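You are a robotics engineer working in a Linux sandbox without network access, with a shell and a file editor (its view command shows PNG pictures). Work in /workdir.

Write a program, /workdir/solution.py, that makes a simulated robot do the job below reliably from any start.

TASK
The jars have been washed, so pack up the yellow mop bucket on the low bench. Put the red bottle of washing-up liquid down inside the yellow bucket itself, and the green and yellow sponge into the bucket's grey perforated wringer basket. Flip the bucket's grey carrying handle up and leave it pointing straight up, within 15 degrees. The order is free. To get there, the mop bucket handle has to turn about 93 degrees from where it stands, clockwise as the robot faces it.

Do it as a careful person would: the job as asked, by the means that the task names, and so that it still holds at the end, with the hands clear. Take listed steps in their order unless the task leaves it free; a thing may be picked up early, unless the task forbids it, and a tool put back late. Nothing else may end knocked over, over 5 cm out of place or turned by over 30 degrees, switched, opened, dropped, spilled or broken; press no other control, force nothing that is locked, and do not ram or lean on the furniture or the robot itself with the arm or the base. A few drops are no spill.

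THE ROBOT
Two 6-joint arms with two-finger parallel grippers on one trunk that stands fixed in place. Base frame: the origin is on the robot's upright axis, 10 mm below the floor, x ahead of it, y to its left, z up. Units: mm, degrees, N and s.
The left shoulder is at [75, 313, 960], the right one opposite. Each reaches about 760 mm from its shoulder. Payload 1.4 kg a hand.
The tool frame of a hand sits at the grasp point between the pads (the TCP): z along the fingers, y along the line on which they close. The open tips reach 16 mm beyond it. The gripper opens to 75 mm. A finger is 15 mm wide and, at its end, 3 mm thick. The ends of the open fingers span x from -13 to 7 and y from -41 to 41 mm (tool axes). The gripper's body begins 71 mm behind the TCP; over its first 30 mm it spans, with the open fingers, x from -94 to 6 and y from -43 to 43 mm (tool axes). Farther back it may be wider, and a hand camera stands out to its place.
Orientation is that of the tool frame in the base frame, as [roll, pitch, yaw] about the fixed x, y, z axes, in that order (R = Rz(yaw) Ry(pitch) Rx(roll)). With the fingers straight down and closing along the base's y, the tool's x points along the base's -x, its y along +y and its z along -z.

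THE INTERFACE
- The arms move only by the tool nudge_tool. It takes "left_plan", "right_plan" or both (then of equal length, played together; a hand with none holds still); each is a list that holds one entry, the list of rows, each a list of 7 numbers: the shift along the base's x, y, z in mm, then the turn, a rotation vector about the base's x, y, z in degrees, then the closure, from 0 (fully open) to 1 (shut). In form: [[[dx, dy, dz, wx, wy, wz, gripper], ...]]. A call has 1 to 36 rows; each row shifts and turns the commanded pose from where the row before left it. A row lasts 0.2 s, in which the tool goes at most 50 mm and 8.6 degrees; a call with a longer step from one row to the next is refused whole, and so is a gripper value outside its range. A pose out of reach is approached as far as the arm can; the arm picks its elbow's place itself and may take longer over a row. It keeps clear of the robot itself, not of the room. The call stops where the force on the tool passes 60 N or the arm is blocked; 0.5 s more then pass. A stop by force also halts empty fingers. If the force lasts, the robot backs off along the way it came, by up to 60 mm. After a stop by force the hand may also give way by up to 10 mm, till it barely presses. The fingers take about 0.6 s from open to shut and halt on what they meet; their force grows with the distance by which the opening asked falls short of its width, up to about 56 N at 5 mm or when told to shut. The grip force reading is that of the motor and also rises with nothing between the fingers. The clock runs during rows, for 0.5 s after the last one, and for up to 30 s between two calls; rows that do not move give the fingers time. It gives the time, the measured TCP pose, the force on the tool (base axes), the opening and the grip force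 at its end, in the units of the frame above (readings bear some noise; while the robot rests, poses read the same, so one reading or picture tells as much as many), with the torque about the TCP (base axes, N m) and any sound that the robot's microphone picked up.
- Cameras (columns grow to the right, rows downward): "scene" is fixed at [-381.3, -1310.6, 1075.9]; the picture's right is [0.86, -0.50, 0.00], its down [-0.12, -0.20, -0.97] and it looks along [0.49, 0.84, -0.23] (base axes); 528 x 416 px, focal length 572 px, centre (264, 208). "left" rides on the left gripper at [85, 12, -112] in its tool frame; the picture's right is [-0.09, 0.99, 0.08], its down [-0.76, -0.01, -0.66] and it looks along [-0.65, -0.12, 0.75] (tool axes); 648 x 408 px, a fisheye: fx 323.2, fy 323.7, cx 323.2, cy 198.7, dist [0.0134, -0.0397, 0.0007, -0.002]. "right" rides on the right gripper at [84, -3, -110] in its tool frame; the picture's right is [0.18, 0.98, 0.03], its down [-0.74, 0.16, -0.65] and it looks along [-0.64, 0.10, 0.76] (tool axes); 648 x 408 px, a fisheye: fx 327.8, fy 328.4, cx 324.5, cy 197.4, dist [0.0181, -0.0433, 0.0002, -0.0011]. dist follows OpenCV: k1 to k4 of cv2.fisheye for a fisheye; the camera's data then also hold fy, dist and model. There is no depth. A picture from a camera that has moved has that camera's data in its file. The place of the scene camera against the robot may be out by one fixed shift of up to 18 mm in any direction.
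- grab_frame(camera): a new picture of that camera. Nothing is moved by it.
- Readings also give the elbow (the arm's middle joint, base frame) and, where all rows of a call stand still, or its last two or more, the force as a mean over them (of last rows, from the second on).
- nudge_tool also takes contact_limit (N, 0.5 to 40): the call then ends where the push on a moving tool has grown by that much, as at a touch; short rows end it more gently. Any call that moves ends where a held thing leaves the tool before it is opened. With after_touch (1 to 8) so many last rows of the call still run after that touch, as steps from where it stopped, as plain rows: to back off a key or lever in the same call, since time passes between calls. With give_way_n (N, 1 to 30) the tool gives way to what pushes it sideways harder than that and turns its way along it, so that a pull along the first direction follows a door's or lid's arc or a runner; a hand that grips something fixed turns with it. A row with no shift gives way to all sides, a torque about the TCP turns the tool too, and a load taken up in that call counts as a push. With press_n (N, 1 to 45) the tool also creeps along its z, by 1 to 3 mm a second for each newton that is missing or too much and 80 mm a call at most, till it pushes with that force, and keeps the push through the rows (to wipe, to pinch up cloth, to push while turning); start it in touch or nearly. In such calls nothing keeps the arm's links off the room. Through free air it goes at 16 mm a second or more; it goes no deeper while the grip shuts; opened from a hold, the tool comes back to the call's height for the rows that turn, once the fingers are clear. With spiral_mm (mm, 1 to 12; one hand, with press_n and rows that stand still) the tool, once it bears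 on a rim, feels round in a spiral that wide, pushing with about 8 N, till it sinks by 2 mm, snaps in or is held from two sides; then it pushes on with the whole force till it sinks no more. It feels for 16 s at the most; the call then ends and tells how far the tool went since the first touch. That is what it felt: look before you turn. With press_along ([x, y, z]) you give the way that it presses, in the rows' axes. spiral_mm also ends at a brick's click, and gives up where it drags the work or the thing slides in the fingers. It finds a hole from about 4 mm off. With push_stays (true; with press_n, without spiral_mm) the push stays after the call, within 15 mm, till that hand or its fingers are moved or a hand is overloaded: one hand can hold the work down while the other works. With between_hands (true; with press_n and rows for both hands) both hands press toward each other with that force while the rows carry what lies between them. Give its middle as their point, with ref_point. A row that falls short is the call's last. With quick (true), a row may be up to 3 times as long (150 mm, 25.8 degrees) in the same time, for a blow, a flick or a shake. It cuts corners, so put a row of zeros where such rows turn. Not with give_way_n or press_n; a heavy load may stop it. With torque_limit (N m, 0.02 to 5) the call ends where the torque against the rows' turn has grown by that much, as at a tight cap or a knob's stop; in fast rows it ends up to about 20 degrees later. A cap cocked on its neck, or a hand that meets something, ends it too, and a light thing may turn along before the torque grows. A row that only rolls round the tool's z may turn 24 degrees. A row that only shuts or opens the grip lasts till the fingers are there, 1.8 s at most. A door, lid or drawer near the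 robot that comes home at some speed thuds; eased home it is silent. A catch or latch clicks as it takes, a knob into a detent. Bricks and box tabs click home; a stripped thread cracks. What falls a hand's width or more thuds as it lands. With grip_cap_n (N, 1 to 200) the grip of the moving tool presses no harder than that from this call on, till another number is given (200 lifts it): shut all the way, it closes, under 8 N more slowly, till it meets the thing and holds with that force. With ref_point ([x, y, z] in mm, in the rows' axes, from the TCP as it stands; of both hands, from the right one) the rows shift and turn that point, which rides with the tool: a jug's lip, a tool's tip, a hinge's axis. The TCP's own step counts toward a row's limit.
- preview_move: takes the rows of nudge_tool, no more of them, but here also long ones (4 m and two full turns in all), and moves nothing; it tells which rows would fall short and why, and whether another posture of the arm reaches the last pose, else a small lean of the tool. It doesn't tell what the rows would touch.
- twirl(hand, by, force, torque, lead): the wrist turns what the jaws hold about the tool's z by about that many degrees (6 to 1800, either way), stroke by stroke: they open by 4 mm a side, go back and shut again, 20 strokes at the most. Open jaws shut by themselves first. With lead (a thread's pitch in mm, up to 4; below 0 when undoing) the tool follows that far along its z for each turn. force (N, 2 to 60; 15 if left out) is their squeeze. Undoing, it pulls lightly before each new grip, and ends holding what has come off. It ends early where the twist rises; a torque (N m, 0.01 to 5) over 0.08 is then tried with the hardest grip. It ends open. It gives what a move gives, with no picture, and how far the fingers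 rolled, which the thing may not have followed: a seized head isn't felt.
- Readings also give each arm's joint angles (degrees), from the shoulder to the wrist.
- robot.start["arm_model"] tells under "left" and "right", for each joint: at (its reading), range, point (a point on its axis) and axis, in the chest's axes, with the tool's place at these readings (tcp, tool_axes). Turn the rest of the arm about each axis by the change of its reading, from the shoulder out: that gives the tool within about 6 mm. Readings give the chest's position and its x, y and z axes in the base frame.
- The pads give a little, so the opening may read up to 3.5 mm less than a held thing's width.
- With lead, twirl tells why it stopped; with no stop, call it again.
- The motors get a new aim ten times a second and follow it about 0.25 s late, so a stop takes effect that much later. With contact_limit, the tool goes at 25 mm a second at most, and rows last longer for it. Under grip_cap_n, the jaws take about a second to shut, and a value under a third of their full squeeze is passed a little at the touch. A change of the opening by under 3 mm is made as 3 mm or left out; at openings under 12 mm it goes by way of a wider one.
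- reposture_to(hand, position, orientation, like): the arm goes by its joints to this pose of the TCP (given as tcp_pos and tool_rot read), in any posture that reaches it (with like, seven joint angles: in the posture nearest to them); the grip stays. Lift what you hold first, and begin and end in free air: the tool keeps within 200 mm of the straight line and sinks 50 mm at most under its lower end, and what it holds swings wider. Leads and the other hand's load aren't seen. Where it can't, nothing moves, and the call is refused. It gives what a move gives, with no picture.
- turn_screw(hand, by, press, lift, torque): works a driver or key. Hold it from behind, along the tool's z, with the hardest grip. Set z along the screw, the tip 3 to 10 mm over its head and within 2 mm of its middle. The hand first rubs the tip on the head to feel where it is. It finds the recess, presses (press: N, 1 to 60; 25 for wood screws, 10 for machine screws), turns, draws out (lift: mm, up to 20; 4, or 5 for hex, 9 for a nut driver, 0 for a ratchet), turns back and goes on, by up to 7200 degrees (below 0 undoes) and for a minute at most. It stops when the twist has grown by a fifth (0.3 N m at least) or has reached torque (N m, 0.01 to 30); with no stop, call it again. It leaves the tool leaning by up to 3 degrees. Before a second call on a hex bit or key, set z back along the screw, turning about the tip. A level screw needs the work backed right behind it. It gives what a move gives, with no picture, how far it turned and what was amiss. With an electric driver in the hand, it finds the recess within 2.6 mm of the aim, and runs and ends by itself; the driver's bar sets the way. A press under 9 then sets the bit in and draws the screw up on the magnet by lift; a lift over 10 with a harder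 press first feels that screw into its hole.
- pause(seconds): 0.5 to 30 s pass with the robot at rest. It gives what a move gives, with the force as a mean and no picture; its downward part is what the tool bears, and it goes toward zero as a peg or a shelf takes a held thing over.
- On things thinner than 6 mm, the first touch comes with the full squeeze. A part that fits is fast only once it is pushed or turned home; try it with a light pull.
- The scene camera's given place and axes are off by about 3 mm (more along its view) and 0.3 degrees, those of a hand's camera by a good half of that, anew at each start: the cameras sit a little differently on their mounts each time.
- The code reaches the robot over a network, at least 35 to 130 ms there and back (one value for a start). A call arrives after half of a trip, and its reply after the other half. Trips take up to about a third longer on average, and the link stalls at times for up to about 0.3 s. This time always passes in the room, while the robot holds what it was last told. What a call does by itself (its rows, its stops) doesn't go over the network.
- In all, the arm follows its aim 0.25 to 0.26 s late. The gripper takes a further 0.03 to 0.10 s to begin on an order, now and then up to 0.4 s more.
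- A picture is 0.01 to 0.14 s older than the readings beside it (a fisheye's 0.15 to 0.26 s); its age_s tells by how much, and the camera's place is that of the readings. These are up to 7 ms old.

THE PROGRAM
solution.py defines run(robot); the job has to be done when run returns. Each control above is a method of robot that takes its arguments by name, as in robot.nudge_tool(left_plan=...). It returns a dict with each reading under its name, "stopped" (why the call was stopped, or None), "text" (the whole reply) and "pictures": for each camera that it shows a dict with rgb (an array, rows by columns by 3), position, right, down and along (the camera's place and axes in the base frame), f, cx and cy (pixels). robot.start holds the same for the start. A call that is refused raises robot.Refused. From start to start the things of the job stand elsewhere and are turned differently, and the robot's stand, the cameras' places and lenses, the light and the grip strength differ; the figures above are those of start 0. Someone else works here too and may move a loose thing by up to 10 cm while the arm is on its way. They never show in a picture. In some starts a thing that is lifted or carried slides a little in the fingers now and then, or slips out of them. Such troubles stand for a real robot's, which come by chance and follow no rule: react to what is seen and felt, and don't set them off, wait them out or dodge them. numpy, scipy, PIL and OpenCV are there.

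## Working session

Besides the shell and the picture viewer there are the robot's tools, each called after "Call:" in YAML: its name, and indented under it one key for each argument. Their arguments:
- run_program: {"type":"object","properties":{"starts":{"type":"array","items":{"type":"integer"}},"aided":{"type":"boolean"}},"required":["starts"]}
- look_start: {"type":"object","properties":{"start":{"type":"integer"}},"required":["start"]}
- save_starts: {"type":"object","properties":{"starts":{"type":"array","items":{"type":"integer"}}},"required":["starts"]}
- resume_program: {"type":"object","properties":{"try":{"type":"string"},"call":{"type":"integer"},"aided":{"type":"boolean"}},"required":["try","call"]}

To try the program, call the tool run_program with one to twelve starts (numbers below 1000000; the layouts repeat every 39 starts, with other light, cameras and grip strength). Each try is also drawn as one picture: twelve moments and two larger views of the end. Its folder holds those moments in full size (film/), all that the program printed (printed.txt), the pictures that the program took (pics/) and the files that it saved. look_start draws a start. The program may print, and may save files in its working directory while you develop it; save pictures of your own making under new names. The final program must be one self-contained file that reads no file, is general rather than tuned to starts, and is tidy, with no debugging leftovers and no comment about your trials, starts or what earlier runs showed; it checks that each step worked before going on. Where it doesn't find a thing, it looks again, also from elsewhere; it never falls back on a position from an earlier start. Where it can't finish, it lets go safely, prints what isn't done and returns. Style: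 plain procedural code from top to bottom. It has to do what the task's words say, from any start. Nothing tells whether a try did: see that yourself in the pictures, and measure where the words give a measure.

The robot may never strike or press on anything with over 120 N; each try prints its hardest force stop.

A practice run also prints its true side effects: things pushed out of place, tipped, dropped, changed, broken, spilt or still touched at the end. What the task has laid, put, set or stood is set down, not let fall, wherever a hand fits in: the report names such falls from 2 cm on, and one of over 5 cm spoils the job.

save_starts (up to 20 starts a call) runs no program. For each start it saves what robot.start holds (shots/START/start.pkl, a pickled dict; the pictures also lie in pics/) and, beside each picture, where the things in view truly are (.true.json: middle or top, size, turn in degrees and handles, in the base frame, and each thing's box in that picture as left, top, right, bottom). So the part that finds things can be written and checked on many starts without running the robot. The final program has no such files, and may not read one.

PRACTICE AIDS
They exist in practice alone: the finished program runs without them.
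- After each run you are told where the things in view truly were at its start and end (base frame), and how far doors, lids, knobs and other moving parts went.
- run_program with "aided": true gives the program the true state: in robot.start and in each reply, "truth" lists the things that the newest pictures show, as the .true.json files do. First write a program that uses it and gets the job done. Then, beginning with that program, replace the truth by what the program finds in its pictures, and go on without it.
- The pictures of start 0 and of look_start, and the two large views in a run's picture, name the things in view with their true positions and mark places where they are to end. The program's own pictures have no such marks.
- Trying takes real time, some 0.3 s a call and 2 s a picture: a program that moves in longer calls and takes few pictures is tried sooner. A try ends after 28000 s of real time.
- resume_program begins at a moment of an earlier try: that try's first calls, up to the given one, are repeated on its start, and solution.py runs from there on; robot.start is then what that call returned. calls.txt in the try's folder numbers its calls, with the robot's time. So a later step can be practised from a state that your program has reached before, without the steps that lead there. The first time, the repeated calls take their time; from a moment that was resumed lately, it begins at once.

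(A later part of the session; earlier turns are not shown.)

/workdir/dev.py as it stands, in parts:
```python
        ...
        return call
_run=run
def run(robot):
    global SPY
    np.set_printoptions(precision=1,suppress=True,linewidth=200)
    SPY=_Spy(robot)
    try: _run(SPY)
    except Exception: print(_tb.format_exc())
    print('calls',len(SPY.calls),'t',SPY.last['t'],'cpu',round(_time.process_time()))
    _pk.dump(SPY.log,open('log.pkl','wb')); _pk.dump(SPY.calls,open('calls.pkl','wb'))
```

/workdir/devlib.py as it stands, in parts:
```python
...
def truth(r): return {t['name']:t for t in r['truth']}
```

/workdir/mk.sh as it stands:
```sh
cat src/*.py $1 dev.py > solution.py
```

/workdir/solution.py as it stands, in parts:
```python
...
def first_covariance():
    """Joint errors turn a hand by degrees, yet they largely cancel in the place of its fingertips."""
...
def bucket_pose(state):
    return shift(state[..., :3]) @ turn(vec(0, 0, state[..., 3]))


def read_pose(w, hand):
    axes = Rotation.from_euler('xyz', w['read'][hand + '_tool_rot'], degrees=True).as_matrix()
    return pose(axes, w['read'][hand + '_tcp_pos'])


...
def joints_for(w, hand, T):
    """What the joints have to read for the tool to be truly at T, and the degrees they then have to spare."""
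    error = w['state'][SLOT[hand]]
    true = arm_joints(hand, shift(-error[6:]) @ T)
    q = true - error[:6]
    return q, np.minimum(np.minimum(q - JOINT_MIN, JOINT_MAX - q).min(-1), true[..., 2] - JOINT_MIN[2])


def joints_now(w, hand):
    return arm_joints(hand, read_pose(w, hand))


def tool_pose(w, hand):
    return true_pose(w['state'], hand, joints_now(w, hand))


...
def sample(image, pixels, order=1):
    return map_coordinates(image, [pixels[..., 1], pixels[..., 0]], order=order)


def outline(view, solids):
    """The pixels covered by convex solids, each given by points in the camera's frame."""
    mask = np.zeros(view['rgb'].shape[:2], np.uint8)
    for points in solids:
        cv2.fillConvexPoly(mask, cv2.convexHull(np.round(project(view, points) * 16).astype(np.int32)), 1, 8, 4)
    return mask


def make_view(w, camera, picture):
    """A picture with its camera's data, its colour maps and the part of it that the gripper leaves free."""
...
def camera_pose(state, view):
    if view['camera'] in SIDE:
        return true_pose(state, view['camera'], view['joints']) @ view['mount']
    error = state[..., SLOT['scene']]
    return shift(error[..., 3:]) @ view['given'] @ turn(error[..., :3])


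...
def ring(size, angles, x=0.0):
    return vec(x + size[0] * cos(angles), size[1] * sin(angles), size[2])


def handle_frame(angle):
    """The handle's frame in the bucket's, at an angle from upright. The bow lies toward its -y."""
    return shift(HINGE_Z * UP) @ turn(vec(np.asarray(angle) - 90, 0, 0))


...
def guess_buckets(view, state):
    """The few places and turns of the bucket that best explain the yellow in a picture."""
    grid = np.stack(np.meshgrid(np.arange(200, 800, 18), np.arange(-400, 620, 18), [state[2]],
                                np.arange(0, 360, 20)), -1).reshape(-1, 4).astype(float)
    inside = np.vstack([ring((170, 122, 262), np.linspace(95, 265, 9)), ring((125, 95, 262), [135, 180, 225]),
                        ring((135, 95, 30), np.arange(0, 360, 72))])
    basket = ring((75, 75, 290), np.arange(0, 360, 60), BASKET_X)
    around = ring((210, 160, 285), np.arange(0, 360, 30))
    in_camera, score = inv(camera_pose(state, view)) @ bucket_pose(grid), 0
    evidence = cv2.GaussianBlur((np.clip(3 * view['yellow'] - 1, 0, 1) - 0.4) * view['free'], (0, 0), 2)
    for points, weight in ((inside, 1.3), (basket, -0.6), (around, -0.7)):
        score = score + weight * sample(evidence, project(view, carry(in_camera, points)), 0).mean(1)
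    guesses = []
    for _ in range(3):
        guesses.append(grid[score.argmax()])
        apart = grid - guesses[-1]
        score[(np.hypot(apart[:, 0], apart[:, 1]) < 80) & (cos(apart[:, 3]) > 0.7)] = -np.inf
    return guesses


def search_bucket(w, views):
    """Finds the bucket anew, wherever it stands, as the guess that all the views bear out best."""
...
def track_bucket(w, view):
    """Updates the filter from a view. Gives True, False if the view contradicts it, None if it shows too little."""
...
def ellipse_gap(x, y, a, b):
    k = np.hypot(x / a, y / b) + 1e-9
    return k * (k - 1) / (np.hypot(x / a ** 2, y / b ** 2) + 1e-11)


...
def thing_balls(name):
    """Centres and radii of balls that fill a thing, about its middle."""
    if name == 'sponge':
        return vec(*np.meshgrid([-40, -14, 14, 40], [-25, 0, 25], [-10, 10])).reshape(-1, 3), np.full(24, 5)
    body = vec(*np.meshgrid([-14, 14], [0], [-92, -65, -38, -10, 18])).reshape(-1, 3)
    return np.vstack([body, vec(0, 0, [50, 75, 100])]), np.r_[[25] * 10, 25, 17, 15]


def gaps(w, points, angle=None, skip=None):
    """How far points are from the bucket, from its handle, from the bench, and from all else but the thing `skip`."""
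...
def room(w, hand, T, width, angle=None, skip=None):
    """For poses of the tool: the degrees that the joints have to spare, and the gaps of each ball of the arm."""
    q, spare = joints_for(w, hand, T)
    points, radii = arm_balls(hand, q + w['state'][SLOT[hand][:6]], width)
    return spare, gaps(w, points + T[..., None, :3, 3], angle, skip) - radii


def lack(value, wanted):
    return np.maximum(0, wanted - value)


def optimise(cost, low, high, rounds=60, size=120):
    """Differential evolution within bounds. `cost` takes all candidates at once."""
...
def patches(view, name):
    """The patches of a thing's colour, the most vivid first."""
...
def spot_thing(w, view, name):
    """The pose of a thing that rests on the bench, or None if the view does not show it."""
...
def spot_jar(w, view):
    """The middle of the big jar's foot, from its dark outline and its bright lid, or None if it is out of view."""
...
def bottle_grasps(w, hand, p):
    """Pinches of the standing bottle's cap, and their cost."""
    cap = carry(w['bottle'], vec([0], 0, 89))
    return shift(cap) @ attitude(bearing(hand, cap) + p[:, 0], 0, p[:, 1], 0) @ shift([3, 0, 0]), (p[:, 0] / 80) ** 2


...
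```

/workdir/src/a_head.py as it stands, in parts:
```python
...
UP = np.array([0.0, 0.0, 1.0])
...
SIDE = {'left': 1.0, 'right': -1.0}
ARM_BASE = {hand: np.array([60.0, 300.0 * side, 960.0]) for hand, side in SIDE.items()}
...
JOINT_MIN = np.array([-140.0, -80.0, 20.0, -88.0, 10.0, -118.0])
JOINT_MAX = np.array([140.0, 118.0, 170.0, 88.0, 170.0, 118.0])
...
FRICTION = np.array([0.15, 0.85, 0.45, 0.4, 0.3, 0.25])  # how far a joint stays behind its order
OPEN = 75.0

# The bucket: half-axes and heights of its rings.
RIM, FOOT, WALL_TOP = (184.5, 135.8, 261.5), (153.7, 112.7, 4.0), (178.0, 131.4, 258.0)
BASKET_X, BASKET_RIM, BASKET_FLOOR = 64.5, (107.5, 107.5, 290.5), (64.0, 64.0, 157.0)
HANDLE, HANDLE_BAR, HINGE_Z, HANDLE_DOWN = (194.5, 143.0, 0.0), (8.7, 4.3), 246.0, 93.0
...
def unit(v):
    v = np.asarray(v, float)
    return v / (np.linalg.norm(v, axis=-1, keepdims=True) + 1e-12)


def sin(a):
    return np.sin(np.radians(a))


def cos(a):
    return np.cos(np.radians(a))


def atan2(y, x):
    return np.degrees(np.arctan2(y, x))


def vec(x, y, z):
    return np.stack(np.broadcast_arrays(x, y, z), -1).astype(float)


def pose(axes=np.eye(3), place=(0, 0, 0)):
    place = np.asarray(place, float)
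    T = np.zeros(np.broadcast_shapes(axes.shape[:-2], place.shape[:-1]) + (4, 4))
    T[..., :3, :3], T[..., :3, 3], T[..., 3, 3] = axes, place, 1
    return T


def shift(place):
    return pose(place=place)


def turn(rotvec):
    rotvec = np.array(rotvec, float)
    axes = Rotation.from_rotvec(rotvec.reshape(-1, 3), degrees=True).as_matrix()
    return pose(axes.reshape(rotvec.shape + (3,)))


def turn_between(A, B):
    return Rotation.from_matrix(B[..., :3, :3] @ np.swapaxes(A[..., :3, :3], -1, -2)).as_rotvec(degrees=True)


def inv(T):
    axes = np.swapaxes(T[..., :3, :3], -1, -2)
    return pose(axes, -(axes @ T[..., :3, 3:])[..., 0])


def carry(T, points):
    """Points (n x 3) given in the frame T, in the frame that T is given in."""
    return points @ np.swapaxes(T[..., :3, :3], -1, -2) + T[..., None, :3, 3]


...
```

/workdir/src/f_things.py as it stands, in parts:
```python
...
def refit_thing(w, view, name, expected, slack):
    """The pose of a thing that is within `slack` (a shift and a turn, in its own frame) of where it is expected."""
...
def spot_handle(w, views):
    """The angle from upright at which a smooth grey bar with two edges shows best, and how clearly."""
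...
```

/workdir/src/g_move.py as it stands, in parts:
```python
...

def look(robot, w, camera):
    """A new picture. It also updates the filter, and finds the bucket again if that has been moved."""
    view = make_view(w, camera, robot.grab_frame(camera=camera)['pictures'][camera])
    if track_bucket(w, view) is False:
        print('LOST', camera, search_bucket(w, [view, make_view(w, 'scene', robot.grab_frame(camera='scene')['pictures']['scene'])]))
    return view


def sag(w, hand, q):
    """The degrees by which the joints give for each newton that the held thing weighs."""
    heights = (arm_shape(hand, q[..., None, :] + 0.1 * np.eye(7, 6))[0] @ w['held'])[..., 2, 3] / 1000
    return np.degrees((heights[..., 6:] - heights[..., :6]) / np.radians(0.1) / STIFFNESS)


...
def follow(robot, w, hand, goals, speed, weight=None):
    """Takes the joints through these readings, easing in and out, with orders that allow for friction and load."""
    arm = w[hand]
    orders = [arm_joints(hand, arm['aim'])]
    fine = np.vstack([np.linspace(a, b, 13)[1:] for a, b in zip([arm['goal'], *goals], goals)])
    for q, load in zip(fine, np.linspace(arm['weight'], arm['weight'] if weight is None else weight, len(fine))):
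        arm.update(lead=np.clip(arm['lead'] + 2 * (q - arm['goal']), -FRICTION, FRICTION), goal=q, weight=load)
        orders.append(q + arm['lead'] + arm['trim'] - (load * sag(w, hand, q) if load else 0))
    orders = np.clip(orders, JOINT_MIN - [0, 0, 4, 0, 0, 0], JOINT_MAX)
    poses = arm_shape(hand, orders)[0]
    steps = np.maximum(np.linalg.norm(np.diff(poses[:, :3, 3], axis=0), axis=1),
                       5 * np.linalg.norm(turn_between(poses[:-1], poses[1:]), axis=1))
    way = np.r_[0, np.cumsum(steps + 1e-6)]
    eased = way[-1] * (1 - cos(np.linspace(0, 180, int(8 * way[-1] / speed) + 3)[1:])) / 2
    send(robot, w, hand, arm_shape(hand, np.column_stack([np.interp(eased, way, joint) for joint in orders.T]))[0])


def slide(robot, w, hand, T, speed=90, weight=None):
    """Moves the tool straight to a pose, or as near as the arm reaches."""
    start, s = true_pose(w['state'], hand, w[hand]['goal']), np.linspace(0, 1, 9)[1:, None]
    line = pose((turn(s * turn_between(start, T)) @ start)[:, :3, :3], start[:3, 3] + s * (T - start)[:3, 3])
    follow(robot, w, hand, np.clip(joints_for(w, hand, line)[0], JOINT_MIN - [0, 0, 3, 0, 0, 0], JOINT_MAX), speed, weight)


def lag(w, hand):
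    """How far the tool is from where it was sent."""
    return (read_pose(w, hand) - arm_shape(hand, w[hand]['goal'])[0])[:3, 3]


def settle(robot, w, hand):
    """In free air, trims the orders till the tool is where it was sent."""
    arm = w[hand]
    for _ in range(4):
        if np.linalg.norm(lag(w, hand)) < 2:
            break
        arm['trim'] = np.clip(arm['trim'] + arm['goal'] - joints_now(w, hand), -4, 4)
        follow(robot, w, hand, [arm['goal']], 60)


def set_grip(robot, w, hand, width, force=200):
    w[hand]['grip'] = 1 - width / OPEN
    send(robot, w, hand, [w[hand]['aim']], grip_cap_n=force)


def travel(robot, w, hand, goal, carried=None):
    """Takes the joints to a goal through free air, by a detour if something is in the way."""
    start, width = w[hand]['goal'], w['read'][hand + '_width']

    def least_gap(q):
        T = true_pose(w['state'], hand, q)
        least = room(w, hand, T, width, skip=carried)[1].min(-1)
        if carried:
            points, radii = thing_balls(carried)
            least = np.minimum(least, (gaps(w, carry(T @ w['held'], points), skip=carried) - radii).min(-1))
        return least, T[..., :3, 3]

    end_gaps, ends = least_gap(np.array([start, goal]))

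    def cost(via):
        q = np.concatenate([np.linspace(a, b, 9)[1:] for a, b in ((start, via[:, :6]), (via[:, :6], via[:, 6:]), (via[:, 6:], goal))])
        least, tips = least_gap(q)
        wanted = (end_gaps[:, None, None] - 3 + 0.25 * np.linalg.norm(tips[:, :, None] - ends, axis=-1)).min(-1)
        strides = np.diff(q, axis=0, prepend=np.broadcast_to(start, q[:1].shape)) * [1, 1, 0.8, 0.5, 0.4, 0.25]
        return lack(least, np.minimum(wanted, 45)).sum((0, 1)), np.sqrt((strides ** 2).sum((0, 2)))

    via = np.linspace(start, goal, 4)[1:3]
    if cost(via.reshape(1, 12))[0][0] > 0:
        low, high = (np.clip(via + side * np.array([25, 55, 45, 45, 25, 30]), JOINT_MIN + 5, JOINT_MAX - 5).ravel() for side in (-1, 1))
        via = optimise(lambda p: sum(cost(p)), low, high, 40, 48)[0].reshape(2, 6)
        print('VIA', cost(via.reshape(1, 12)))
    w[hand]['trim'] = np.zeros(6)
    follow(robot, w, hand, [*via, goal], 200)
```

```bash
cd /workdir && export OMP_NUM_THREADS=1 OPENBLAS_NUM_THREADS=1 && cat > src/h_plan.py <<'E'


# ---------------------------------------------------------------- choosing poses
# Each planner lets `optimise` judge many candidates p at once, by the reach and the room that they leave.

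def bearing(hand, point):
    return atan2(point[..., 1] - ARM_BASE[hand][1], point[..., 0] - ARM_BASE[hand][0])


def span(hand, point):
    return np.hypot(*(point - ARM_BASE[hand])[:2])


def nearest_hand(point):
    return min(SIDE, key=lambda hand: span(hand, point))


def attitude(heading, lean, slope, roll):
    """A tool that points down, and is then rolled, leant sideways and sloped toward a heading."""
    return (turn(vec(0, 0, heading)) @ turn(vec(0, -slope, 0)) @ turn(vec(lean, 0, 0)) @ turn(vec(0, 0, -roll))
            @ np.diag([-1.0, 1, -1, 1]))


def rising(T, slant, heights):
    """Poses on a way up from T."""
    return shift(np.reshape(heights, (-1, 1, 1)) * vec(slant[:, 0], slant[:, 1], 1)) @ T


def plan_view(w, hand, target, distance):
    """A pose from which the hand's camera looks down on a point, as steeply as the arm allows."""
    line = np.array([-sin(22), 0, cos(22)])

    def poses(p):
        return shift(target) @ attitude(bearing(hand, target), *p.T) @ shift(-w['mount'][hand][:3, 3] - distance * line)

    def cost(p):
        T = poses(p)
        spare, arm = room(w, hand, T, OPEN)
        return (100 * T[:, 2, :3] @ line + ((p / [8, 15, 20]) ** 2).sum(1) + 3 * lack(spare, 6)
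                + lack(arm.min((0, 2)), 50))

    return poses(optimise(cost, [-40, -30, -100], [40, 60, 100], 25, 36)[0][None])[0]


def plan_push(w, hand, spot, push):
    """A pose with the shut fingertips at a spot, from which they alone touch anything during a push; and its cost."""
    def poses(p):
        return shift(spot) @ attitude(bearing(hand, spot), *p.T) @ shift([0, 0, -12])

    def cost(p):
        T = poses(p)
        spare, arm = room(w, hand, np.array([T, *(shift(h * UP - 15 * unit(push)) @ T for h in (0, 50, 110))]), 0)
        end_spare, end = room(w, hand, shift(push) @ T, 0, skip='bottle')
        least = np.minimum(arm[[0, 1, 3], ..., 16:].min((0, 1, 3)), end[3].min(-1))
        return (((p / [30, 30, 60]) ** 2).sum(1) + 3 * lack(np.minimum(spare[0], end_spare), 1) + 2 * lack(least, 18)
                + lack(arm[2, ..., 30:].min((0, 2)), 15))

    p, least_cost = optimise(cost, [-50, -30, -115], [50, 70, 115], 30, 48)
    return poses(p[None])[0], least_cost


def bottle_places(w, hand, held, p):
    """Ways out from the bottle standing in the bucket, their cost, and by how much they lack room."""
    middle = carry(bucket_pose(w['state']), vec(p[:, 0], p[:, 1], 119))
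    ahead = inv(held)[..., :3, 2] - inv(held)[..., :3, 0]
    heading = bearing(hand, middle) + p[:, 2] - atan2(ahead[..., 1], ahead[..., 0])
    way = rising(shift(middle) @ turn(vec(0, 0, heading)) @ inv(held), p[:, 3:], [0, 20, 45, 80, 130, 210, 320])
    spare, arm = room(w, hand, way, RELEASE['bottle'], skip='bottle')
    points, radii = thing_balls('bottle')
    bottle = gaps(w, carry(way @ held, points))[:2] - radii
    least = np.minimum(arm[:2].min((0, 1, 3)), bottle.min((0, 1, 3)) - 3)
    fault = lack(least, 9) + lack(spare.min(0), 4) + lack(arm[3].min((0, 2)), 20)
    return way, lack(least, 25) + 3 * fault + 5 * (p[:, 3:] ** 2).sum(1), fault


def sponge_places(w, hand, held, p):
    """Ways out from the sponge with its low end on the basket's floor, their cost, and by how much they lack room."""
    floor = carry(bucket_pose(w['state']), vec([BASKET_X], 0, BASKET_FLOOR[2] + 3))
    T = attitude(bearing(hand, floor), p[:, 3], p[:, 4], p[:, 5])
    points, radii = thing_balls('sponge')
    turned = carry(T @ held, points)
    offset = p[:, :3] - np.c_[turned.mean(1)[:, :2], (turned[..., 2] - radii).min(1)]
    x, y, z = np.moveaxis(turned + offset[:, None], -1, 0)
    way = rising(shift(floor + offset) @ T, p[:, 6:], [0, 15, 35, 60, 85, 115, 165])
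    spare, arm = room(w, hand, way, RELEASE['sponge'])
    inside = (BASKET_FLOOR[0] + 0.33 * z - np.hypot(x, y) - radii).min(1)
    entry = (gaps(w, carry(way[2:] @ held, points))[:2] - radii).min((0, 1, 3))
    least = np.minimum(arm[:2].min((0, 1, 3)), np.minimum(inside + 6, entry + 3))
    fault = lack(least, 9) + lack(spare.min(0), 2) + lack(arm[3].min((0, 2)), 20)
    cost = 0.3 * lack(least, 16) + 10 * fault + 0.85 * p[:, 2] + 0.15 * z.mean(1) + 2 * (p[:, 6:] ** 2).sum(1)
    w['dbg'] = p[0, 2], least[0]
    return way, cost, fault + 0.4 * lack(8, p[:, 2])


def bottle_grasps(w, hand, p):
    """Pinches of the standing bottle's cap, and their cost."""
    cap = carry(w['bottle'], vec([0], 0, CAP))
    return shift(cap) @ attitude(bearing(hand, cap) + p[:, 0], 0, p[:, 1], 0), (p[:, 0] / 60) ** 2


def sponge_top(w):
    """A level frame on top of the sponge, with x along it."""
    sponge = w['sponge']
    return shift(sponge[:3, 3] + abs(sponge[2, :3]) @ [45, 30, 15] * UP) @ turn(atan2(sponge[1, 0], sponge[0, 0]) * UP)


def sponge_grasps(w, hand, p):
    """Pinches across the sponge, from either end, and their cost: deep, square and central ones hold best."""
    end, along, depth, lean, skew, slope = p.T
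    T = (sponge_top(w) @ turn(vec(0, 0, 180 * (end > 0))) @ shift(vec(along, 0, -depth)) @ turn(vec(lean, 0, 0))
         @ attitude(skew, 0, slope, 0))
    return T, 1.5 * lack(depth, 12) + (lean / 6) ** 2 + (skew / 4) ** 2 + (along / 16) ** 2


GRASPS = {'bottle': (bottle_grasps, [-110, -25], [110, 55]),
          'sponge': (sponge_grasps, [-1, -28, 7, -12, -10, -45], [1, 28, 14, 12, 10, 55])}
PLACES = {'bottle': (bottle_places, [-140, -75, -130, -0.3, -0.3], [-75, 75, 130, 0.3, 0.3]),
          'sponge': (sponge_places, [-45, -45, 0, -50, -20, -118, -0.6, -0.6], [45, 45, 45, 50, 75, 118, 0.6, 0.6])}


def plan_grasp(w, hand, name):
    """The grasp that best suits both picking a thing up and putting it in, and by how much each lacks room."""
    (grasps, low, high), (places, place_low, place_high) = GRASPS[name], PLACES[name]

    def judge(p):
        T, cost = grasps(w, hand, p[:, :len(low)])
        spare, arm = room(w, hand, np.array([T, T @ shift([0, 0, -50]), shift(70 * UP) @ T]), OPEN, skip=name)
        fault = (lack(spare.min(0), 2) + lack(arm[2].min((0, 2)), 3) + lack(arm[2, ..., 30:].min((0, 2)), 12)
                 + lack(arm[:2].min((0, 1, 3)), 10) + lack(arm[3].min((0, 2)), 20))
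        comfort = 0.1 * lack(arm[[0, 1, 3]].min((0, 1, 3)), 50) + 0.1 * lack(spare.min(0), 15)
        _, place_cost, place_fault = places(w, hand, inv(T) @ w[name], p[:, len(low):])
        return cost + 12 * fault + comfort + place_cost, T, fault, place_fault

    found = []
    for quarter in np.ndindex(2, 2):
        bounds = np.array([low + place_low, high + place_high])
        bounds[quarter, [0, 1]] = bounds[:, :2].mean(0)
        found.append(optimise(lambda p: judge(p)[0], *bounds, 7 * bounds.shape[1], 60))
    w['p'] = min(found, key=lambda entry: entry[1])[0]
    return [part[0] for part in judge(min(found, key=lambda entry: entry[1])[0][None])[1:]]


def plan_place(w, hand, name):
    """The way out, in the bucket's frame, from where the held thing is best put down, and its lack of room."""
    places, low, high = PLACES[name]
    p, _ = optimise(lambda p: places(w, hand, w['held'], p)[1], low, high, 80, 150)
    way, _, fault = places(w, hand, w['held'], p[None])
    return inv(bucket_pose(w['state'])) @ way[:, 0], fault[0]


def handle_stroke(w, hand, p, angles):
    """Poses in which the edge of the shut fingers bears on the handle at these angles; also how steeply that edge
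    meets it, and the way outward from the bow. p holds the spot on the bow, the tool's attitude and its change."""
    frames, face = bucket_pose(w['state']) @ handle_frame(angles), np.sign(w['handle'])
    spot = carry(frames, ring(np.add(HANDLE, [HANDLE_BAR[0], HANDLE_BAR[0], -face * HANDLE_BAR[1]]), p[:, 0] - 90))
    out = unit(vec(sin(p[:, 0]) / HANDLE[0], -cos(p[:, 0]) / HANDLE[1], 0)) @ np.swapaxes(frames[:, :3, :3], 1, 2)
    lift = face * frames[:, None, :3, 2]
    progress = np.clip(1 - abs(angles) / 75, 0, 1)[:, None, None]
    T = attitude(bearing(hand, spot), *np.moveaxis(p[:, 1:4] + progress * p[:, 4:], -1, 0))
    middles = carry(T, np.array([[7.0, 7, 0], [7, -7, 0], [-17, 5, 0], [-17, -5, 0]]))
    edges = middles - carry(T, np.array([[6.0, 3, 15], [6, -3, 15], [-8, 3, 16], [-8, -3, 16]]))
    normal = np.cross(np.cross(out, lift), edges.mean(2))
    first = (middles * normal[:, :, None]).sum(-1).argmax(-1)[..., None, None]
    middle, edge = (np.take_along_axis(points, first, 2)[:, :, 0] for points in (middles, edges))
    return shift(spot - middle) @ T, atan2((edge * lift).sum(-1), (edge * out).sum(-1)), out


def plan_handle(w, hand):
    """The cost and the p of the best stroke that wedges under the handle and swings it upright."""
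    angles = w['handle'] * np.array([1, 1, 0.8, 0.55, 0.3, 0])

    def cost(p):
        T, ramp, out = handle_stroke(w, hand, p, angles)
        T[0] = shift(30 * out[0]) @ T[0]
        spare, arm = room(w, hand, T, 0, angles[:, None])
        return (abs(ramp[0] - 10 - 0.62 * abs(angles[0])) + lack(30, abs(ramp[-1] - 10)) + 5 * lack(spare.min(0), 5)
                + 2 * lack(np.minimum(arm[0], arm[1] + 3)[..., 16:].min((0, 2)), 12) + 2 * lack(arm[2:].min((0, 1, 3)), 30)
                + ((p / [20, 300, 300, 80, 20, 20, 20]) ** 2).sum(1))

    return optimise(cost, [-62, -70, -30, -115, -50, -50, -50], [62, 70, 80, 115, 50, 50, 50])[::-1]
E
python - <<'E'
s=open('/workdir/src/a_head.py').read()
s=s.replace("""RESTS =""","""CAP, RELEASE = 90.0, {'bottle': 44.0, 'sponge': 70.0}  # the cap over the bottle's middle; openings that let go
RESTS =""")
s=s.replace("OPEN = 75.0\n","PARK = {hand: np.array([35.0 * side, -10, 95, 70, 90, 0]) for hand, side in SIDE.items()}\nOPEN = 75.0\n")
open('/workdir/src/a_head.py','w').write(s)
s=open('/workdir/src/g_move.py').read()
s=s.replace("""        arm.update(lead=np.clip(arm['lead'] + 2 * (q - arm['goal']), -FRICTION, FRICTION), goal=q, weight=load)
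""","""        step = q - arm['goal']
        arm.update(lead=np.clip(arm['lead'] + 2 * step, -FRICTION, FRICTION), goal=q, weight=load,
                   trim=arm['trim'] * np.exp(-abs(step).max() / 4))
""")
s=s.replace("""    for _ in range(4):
        if np.linalg.norm(lag(w, hand)) < 2:""","""    for _ in range(3):
        if np.linalg.norm(lag(w, hand)) < 2.5:""").replace("-4, 4)","-2.5, 2.5)")
s=s.replace("    w[hand]['trim'] = np.zeros(6)\n","")
s=s.replace('''def slide(robot''','''def reachable(w, hand, T):
    """The joint readings for a pose, or as near to it as the arm reaches."""
    return np.clip(joints_for(w, hand, T)[0], JOINT_MIN - [0, 0, 3, 0, 0, 0], JOINT_MAX)


def slide(robot''').replace("np.clip(joints_for(w, hand, line)[0], JOINT_MIN - [0, 0, 3, 0, 0, 0], JOINT_MAX)","reachable(w, hand, line)").replace("to a pose, or as near as the arm reaches.","to a pose.")
open('/workdir/src/g_move.py','w').write(s)
E
cat > src/i_steps.py <<'E'


# ---------------------------------------------------------------- the steps of the job

def inspect(robot, w, hand, target, distance):
    """Parks the other arm and looks down on a point with this one."""
    other = next(name for name in SIDE if name != hand)
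    if not np.allclose(w[other]['goal'], PARK[other]):
        travel(robot, w, other, PARK[other])
    travel(robot, w, hand, reachable(w, hand, plan_view(w, hand, target, distance)))
    return look(robot, w, hand)


def find_bucket(robot, w, views):
    """Finds the bucket in the views, or else in new ones from high up on either side."""
    for azimuth in (-35, 0, -60, 30):
        if search_bucket(w, views):
            return True
        for hand, side in SIDE.items():
            follow(robot, w, hand, [np.array([azimuth * side, 0, 85, 75, 90, 0])], 150)
        views[:] = [grab(robot, w, camera) for camera in ('scene', *SIDE)]
    return search_bucket(w, views)


def beside_bucket(w, left, ahead=0):
    away = unit(w['state'][:3] * [1, 1, 0])
    return w['state'][:3] + left * np.cross(UP, away) + ahead * away


def find_thing(robot, w, name):
    """Looks for a thing on the bench, where it last was and then all round the bucket. Gives the hand to take it."""
    side = 1 if name == 'bottle' else -1
    for left, ahead in ((None, None), (280, 0), (0, -200), (-280, 0), (200, 220), (-200, 220), (420, -150)):
        if left is not None:
            spot = beside_bucket(w, side * left, ahead)
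            seen = spot_thing(w, inspect(robot, w, nearest_hand(spot), spot, 660), name)
            seen = spot_thing(w, look(robot, w, 'scene'), name) if seen is None else seen
        else:
            seen = w[name]
        for _ in range(3):
            if seen is None:
                break
            w[name], spot = seen, seen[:3, 3] + (name == 'bottle') * 60 * seen[:3, 2]
            hand = nearest_hand(spot)
            seen = spot_thing(w, inspect(robot, w, hand, spot, 290), name)
            DBG(w, hand, 'found', name, seen)
            if seen is not None and np.linalg.norm((seen - w[name])[:3, 3]) < 40:
                w[name] = seen
                return hand
    raise RuntimeError(f'the {name} is not to be seen on the bench')


def push(robot, w, hand, spot, stroke):
    """Sets the shut fingertips down at a spot, moves them by a stroke, and lifts them away."""
    T, cost = plan_push(w, hand, spot, stroke)
    DBG(w, hand, f'push {spot} {stroke} cost {cost:.0f}')
    if cost > 40:
        raise RuntimeError('there is no room for a push')
    back = shift(-15 * unit(stroke))
    set_grip(robot, w, hand, 0)
    travel(robot, w, hand, reachable(w, hand, shift(110 * UP) @ back @ T))
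    before = w['state'][:3].copy()
    look(robot, w, hand)
    if np.linalg.norm(w['state'][:3] - before) > 12:
        raise RuntimeError('the bucket has been moved')
    for goal, speed in ((shift(25 * UP) @ back, 90), (pose(), 60), (shift(stroke), 35), (shift(stroke + 25 * UP) @ back, 40)):
        slide(robot, w, hand, goal @ T, speed)
        DBG(w, hand, 'push')
    slide(robot, w, hand, shift(90 * UP) @ tool_pose(w, hand))


def draw_sponge(robot, w, hand):
    """Wipes the sponge toward the arm by its near end, which also swings it in line."""
    spot = min(carry(sponge_top(w), vec([-30, -30, 30, 30], [-14, 14, -14, 14], -6)), key=lambda point: span(hand, point))
    push(robot, w, hand, spot, 65 * unit((ARM_BASE[hand] - spot) * [1, 1, 0]))


def draw_bucket_near(robot, w, hand, name, fault):
    """Draws the bucket lengthwise toward the arm, if that makes the room which the arm lacks. Tells if it did."""
    bucket, best = bucket_pose(w['state']), (fault - 1, 0)
    end = np.sign((ARM_BASE[hand] - bucket[:3, 3]) @ bucket[:3, 0])
    for distance in (35, 55, 75, 90):
        if best[0] > 1 and abs(w['drawn'] + end * distance) <= 95:
            nearer = dict(w, state=w['state'] + np.r_[end * distance * bucket[:3, 0], np.zeros(25)])
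            best = min(best, (sum(plan_grasp(nearer, hand, name)[1:]), distance))
            print('   draw', distance, best)
    if best[1]:
        spot = carry(bucket, vec([BASKET_X + 58 if end > 0 else -154], 0, 200))[0]
        start = w['state'][:3].copy()
        hand = nearest_hand(spot)
        inspect(robot, w, hand, spot, 350)
        push(robot, w, hand, spot, end * (best[1] + 24) * bucket[:3, 0])
        inspect(robot, w, hand, spot, 350)
        w['drawn'] += (w['state'][:3] - start) @ bucket[:3, 0]
        DBG(w, hand, f"drawn {w['drawn']:.0f}")
    return best[1] > 0


def push_bucket_back(robot, w):
    """Pushes the bucket, low on its wall so that it does not tip, back by as much as it was drawn near."""
    end = np.sign(w['drawn'])
    hand = nearest_hand(carry(bucket_pose(w['state']), vec([end * 190], 0, 0))[0])
    inspect(robot, w, hand, carry(bucket_pose(w['state']), vec([end * 120], 0, 200))[0], 380)
    bucket = bucket_pose(w['state'])
    spot = carry(bucket, vec([end * 190], 0, 120))[0]
    push(robot, w, hand, spot, -(w['drawn'] + end * 30) * bucket[:3, 0])
    inspect(robot, w, hand, bucket[:3, 3] + 200 * UP, 380)
    w['drawn'] += (w['state'][:3] - bucket[:3, 3]) @ bucket[:3, 0]
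    DBG(w, hand, f"drawn {w['drawn']:.0f}")
    return abs(w['drawn']) < 20


def pick_up(robot, w, hand, name, grasp):
    """Takes a last look from close by, grips the thing, lifts it and weighs it."""
    set_grip(robot, w, hand, OPEN)
    travel(robot, w, hand, reachable(w, hand, grasp @ shift([0, 0, -50])))
    view = look(robot, w, hand)
    seen = refit_thing(w, view, name, w[name], [25, 25, 25, 0, 0, 8 if name == 'bottle' else 25])
    DBG(w, hand, 'close', name, seen)
    if seen is None or np.linalg.norm((seen - w[name])[:3, 3]) > 18 or abs(turn_between(w[name], seen)[2]) > 10:
        raise RuntimeError(f'the {name} is no longer where it was')
    moved, line = (seen - w[name])[:3, 3], unit((grasp - camera_pose(w['state'], view))[:3, 3])
    across = shift(moved - 0.7 * (moved @ line) * line)
    print('    moved', moved, 'depth', moved @ line)
    grasp, w[name] = across @ grasp, across @ w[name]
    slide(robot, w, hand, grasp, 70)
    settle(robot, w, hand)
    if np.linalg.norm(lag(w, hand)) > 7:
        slide(robot, w, hand, grasp @ shift([0, 0, -50]))
        raise RuntimeError(f'the fingers did not get round the {name}')
    set_grip(robot, w, hand, 0 if name == 'bottle' else 16 + 22 * abs(w[name][2, 2]))
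    w['held'], w['holding'] = inv(tool_pose(w, hand)) @ w[name], (hand, name)
    DBG(w, hand, 'shut')
    see_held(robot, w, hand, name)
    slide(robot, w, hand, shift(40 * UP) @ grasp, 70, 9.0 * (name == 'bottle'))
    if name == 'bottle':
        give = sag(w, hand, w[hand]['goal']) / FRICTION
        extra = (joints_now(w, hand) - w[hand]['goal']) / FRICTION @ give / (give @ give)
        follow(robot, w, hand, [w[hand]['goal']], 60, np.clip(9.0 + extra, 0, 15))
    DBG(w, hand, f"lifted W {w[hand]['weight']:.1f}")


def see_held(robot, w, hand, name):
    view = look(robot, w, hand)
    seen = refit_thing(w, view, name, tool_pose(w, hand) @ w['held'], [15, 15, 20, 15, 15, 15] if name == 'bottle' else [25, 15, 25, 35, 45, 25])
    DBG(w, hand, 'held', name, seen, tool_pose(w, hand) @ w['held'])
    return False


def set_down(robot, w, hand, name, T):
    """Lowers the held thing onto what is under T, lets that take its weight, and opens the fingers."""
    slide(robot, w, hand, shift(-4 * UP) @ T, 35)
    DBG(w, hand, 'down')
    for _ in range(1 + (name == 'bottle')):
        w[hand]['trim'] = np.zeros(6)
        follow(robot, w, hand, [joints_now(w, hand)], 60, 0.0)
    DBG(w, hand, 'unloaded')
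    see_held(robot, w, hand, name)
    w['holding'], w[name] = None, tool_pose(w, hand) @ w['held']
    set_grip(robot, w, hand, RELEASE[name])
    DBG(w, hand, 'open')


def put_in(robot, w, hand, name):
    """Carries the held thing over the bucket and lowers it in stages, backing out if anything has changed."""
    for _ in range(4):
        see_held(robot, w, hand, name)
        way, fault = plan_place(w, hand, name)
        print('  place fault', fault, w.get('dbg'))
        if fault > 16:
            break
        travel(robot, w, hand, reachable(w, hand, bucket_pose(w['state']) @ way[-1]), name)
        for stage in (5, 3, 1):
            before = w['state'][:3].copy()
            if see_held(robot, w, hand, name) or np.linalg.norm(w['state'][:3] - before) > 15:
                break
            settle(robot, w, hand)
            slide(robot, w, hand, bucket_pose(w['state']) @ way[stage])
            if np.linalg.norm(lag(w, hand)) > 22:
                break
        else:
            settle(robot, w, hand)
            set_down(robot, w, hand, name, bucket_pose(w['state']) @ way[0])
            look(robot, w, hand)
            follow(robot, w, hand, reachable(w, hand, bucket_pose(w['state']) @ way[1:6]), 70)
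            return
        rise(robot, w, hand)
    raise RuntimeError(f'the {name} does not go in')


def rise(robot, w, hand):
    """Lifts a hand that is over the bucket straight out of it, with what it holds."""
    T = tool_pose(w, hand)
    x, y, z = (inv(bucket_pose(w['state'])) @ T)[:3, 3]
    clear = {None: 335, 'sponge': 385, 'bottle': 525}[w['holding'] and w['holding'][1]]
    if ellipse_gap(x, y, *RIM[:2]) < 0 and z < clear:
        slide(robot, w, hand, shift((clear - z) * UP) @ T, 70)


def is_packed(robot, w, hand, name):
    """Tells if the thing shows inside the basket (the sponge) or inside the bucket itself (the bottle)."""
    spot = np.array([BASKET_X, 0, 185] if name == 'sponge' else [-105, 0, 160])
    for distance in (330, 430):
        view = inspect(robot, w, hand, carry(bucket_pose(w['state']), spot[None])[0], distance)
        in_camera, around = inv(camera_pose(w['state'], view)) @ bucket_pose(w['state']), np.arange(0, 360, 10)
        basket, bucket = (outline(view, [carry(in_camera, rim)]) for rim in (ring(BASKET_RIM, around, BASKET_X), ring(WALL_TOP, around)))
        opening = basket if name == 'sponge' else bucket * (1 - basket)
        area = max([sample(opening, patch, 0).sum() for patch in patches(view, name)], default=0) * (distance / view['f']) ** 2
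        print('  packed?', name, area)
        if area > 500:
            return True
    return False


def pack(robot, w, name):
    """One go at getting a thing to its place, or at bringing it or the bucket within reach."""
    if w['handled'].get(name) and is_packed(robot, w, w['handled'].pop(name), name):
        return True
    hand = find_thing(robot, w, name)
    grasp, pick_fault, place_fault = plan_grasp(w, hand, name)
    print('  plan', name, hand, pick_fault, place_fault, w['p'], w.get('dbg'))
    if name == 'sponge' and pick_fault > 1 and span(hand, w[name][:3, 3]) > 460:
        draw_sponge(robot, w, hand)
    elif pick_fault > 10:
        raise RuntimeError(f'the {name} is out of reach')
    elif place_fault < 2 or not draw_bucket_near(robot, w, hand, name, pick_fault + place_fault):
        pick_up(robot, w, hand, name, grasp)
        w['handled'][name] = hand
        put_in(robot, w, hand, name)
    return False


def raise_handle(robot, w):
    """One stroke that swings the handle upright. Tells if it then stands so."""
    (cost, p), hand = min(((plan_handle(w, hand), hand) for hand in SIDE), key=lambda entry: entry[0][0])
    print('  handle', hand, cost, p)

    def touching(angles, off):
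        T, _, out = handle_stroke(w, hand, p[None], np.array(angles, float))
        return shift(off * out[:, 0]) @ T[:, 0]

    face = np.sign(w['handle'])
    start = np.clip(w['handle'] + 10 * face, -HANDLE_DOWN, HANDLE_DOWN)
    inspect(robot, w, hand, w['state'][:3] + 250 * UP, 400)
    set_grip(robot, w, hand, 0)
    travel(robot, w, hand, reachable(w, hand, shift(40 * UP) @ touching([start], 35)[0]))
    before = w['state'][:3].copy()
    look(robot, w, hand)
    if np.linalg.norm(w['state'][:3] - before) > 15:
        raise RuntimeError('the bucket has been moved')
    slide(robot, w, hand, touching([start], 25)[0])
    settle(robot, w, hand)
    follow(robot, w, hand, reachable(w, hand, touching(np.linspace(start, 0, 16), -8)), 35)
    DBG(w, hand, 'stroke')
    follow(robot, w, hand, reachable(w, hand, np.r_[touching([10 * face], -8), touching([15 * face], 45)]), 60)
    w['handle'] = 0.0
    views = [inspect(robot, w, hand, w['state'][:3] + 330 * UP, 420), look(robot, w, 'scene')]
    w['handle'], clarity = spot_handle(w, views)
    DBG(w, hand, f"handle {w['handle']} clarity {clarity:.0f} each {[np.round(spot_handle(w, [v])) for v in views]}")
    return abs(w['handle']) <= 7


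def free_hands(robot, w):
    """After a mishap: lifts the hands out of the bucket, and puts what is still held back where it came from."""
    if w['holding'] and (w['read'][w['holding'][0] + '_grasp_force'] < 1.5 or w['read'][w['holding'][0] + '_width'] < 5 or 'left the tool' in str(w['read']['stopped'])):
        w['holding'] = None
    for hand in SIDE:
        rise(robot, w, hand)
    if w['holding']:
        hand, name = w['holding']
        T = w[name] @ inv(w['held'])
        travel(robot, w, hand, reachable(w, hand, shift(40 * UP) @ T), name)
        set_down(robot, w, hand, name, T)
        slide(robot, w, hand, T @ shift([0, 0, -60]))
    return True


def attempt(robot, w, step, times, *arguments):
    """Repeats a step till it tells that it is done."""
    for _ in range(times):
        try:
            if free_hands(robot, w) and step(robot, w, *arguments):
                return True
        except (RuntimeError, robot.Refused) as mishap:
            print(f'Trying again: {mishap}')
    return False


def run(robot):
    w = {'read': dict(robot.start), 'mount': {}, 'state': np.r_[500, 0, 385, np.zeros(25)], 'cov': first_covariance(),
         'handle': HANDLE_DOWN, 'jar': None, 'bottle': None, 'sponge': None, 'held': pose(), 'holding': None,
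         'handled': {}, 'drawn': 0.0}
    for hand in SIDE:
        w[hand] = {'aim': read_pose(w, hand), 'goal': joints_now(w, hand), 'lead': np.zeros(6), 'trim': np.zeros(6),
                   'weight': 0.0, 'grip': 0.0}
    views = [make_view(w, camera, picture) for camera, picture in robot.start['pictures'].items()]
    if not find_bucket(robot, w, views):
        print('Nothing is done: the mop bucket is not to be seen.')
        return
    for hand, name in (('left', 'bottle'), ('right', 'sponge')):
        views.append(inspect(robot, w, hand, beside_bucket(w, 280 * SIDE[hand]), 680))
        w[name] = spot_thing(w, views[-1], name)
        DBG(w, hand, 'lookout', name, w[name])
    w['jar'] = spot_jar(w, views)
    print('jar', w['jar'], SPY.truth.get('jar lid', {}).get('centre'))
    basket_is_far = bucket_pose(w['state'])[:2, 0] @ unit(w['state'][:2]) > 0.2
    done = {}
    for name in ('sponge', 'bottle') if basket_is_far else ('bottle', 'sponge'):
        done[name] = attempt(robot, w, pack, 9, name)
        if abs(w['drawn']) > 20:
            done['bucket back'] = attempt(robot, w, push_bucket_back, 3)
    done['handle'] = attempt(robot, w, raise_handle, 5)
    attempt(robot, w, free_hands, 2)
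    for hand in SIDE:
        travel(robot, w, hand, PARK[hand])
    print(done)
E
python - <<'E'
s=open('/workdir/src/g_move.py').read()
a=s.index('def look(');b=s.index('def sag(')
s=s[:a]+'''def grab(robot, w, camera):
    return make_view(w, camera, robot.grab_frame(camera=camera)['pictures'][camera])


def look(robot, w, camera):
    """A new picture. It also updates the filter, and finds the bucket again if that has been moved."""
    view = grab(robot, w, camera)
    if track_bucket(w, view) is False:
        print('LOST', camera, len(SPY.log) - 1, w['state'][:4], search_bucket(w, [view, grab(robot, w, 'scene')]), w['state'][:4])
    return view


'''+s[b:]
open('/workdir/src/g_move.py','w').write(s)
s=open('/workdir/dev.py').read()
s=s.replace("_run=run\n",'''def _truepose(n):
    t=SPY.truth.get({'bottle':'washing-up liquid'}.get(n,n))
    return t and (np.array(t['centre']), t.get('yaw'), t.get('tilt'))
def DBG(w,h,tag,n=None,*poses):
    r=w['read'];o=f"[{len(SPY.log)-1} c{len(SPY.calls)} t{r['t']:.0f}] {h[0]} {tag} lag {lag(w,h)} w {r[h+'_width']} {r[h+'_grasp_force']}"
    t=_truepose(n) if n else None
    for P in poses:
        o+=' | None' if P is None else f" | {P[:3,3]-(t[0] if t else 0)} yaw {atan2(P[1,0],P[0,0]):.0f} tilt {np.degrees(np.arccos(min(1,P[2,2]))):.0f}"
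    if n: o+=f" m {w.get('share',0):.2f} true {t and t[1:]}"
    hd=SPY.truth.get('mop bucket handle')
    o+=f" B {w['state'][:3]-hd['pivot']+246*UP} {hd['pivot'][:2]} {hd['now']}" if hd else f" B {w['state'][:4]}"
    print(o)
_run=run
''')
s=s.replace("""    try: _run(SPY)
    except Exception: print(_tb.format_exc())
""","""    import io,contextlib
    buf=io.StringIO()
    with contextlib.redirect_stdout(buf):
        try: _run(SPY)
        except Exception: print('CRASH',_tb.format_exc()[-900:].replace('\\n','\\nCRASH '))
    open('full.txt','w').write(buf.getvalue())
    for l in buf.getvalue().splitlines():
        if l.startswith(('Trying','LOST','CRASH','{','Not','Done')) or 'drawn' in l or 'clarity' in l: print(l[:150])
""")
open('/workdir/dev.py','w').write(s)
E
sh mk.sh; python -c "import solution"; wc solution.py
```

```text
 1294  8818 66787 solution.py
```

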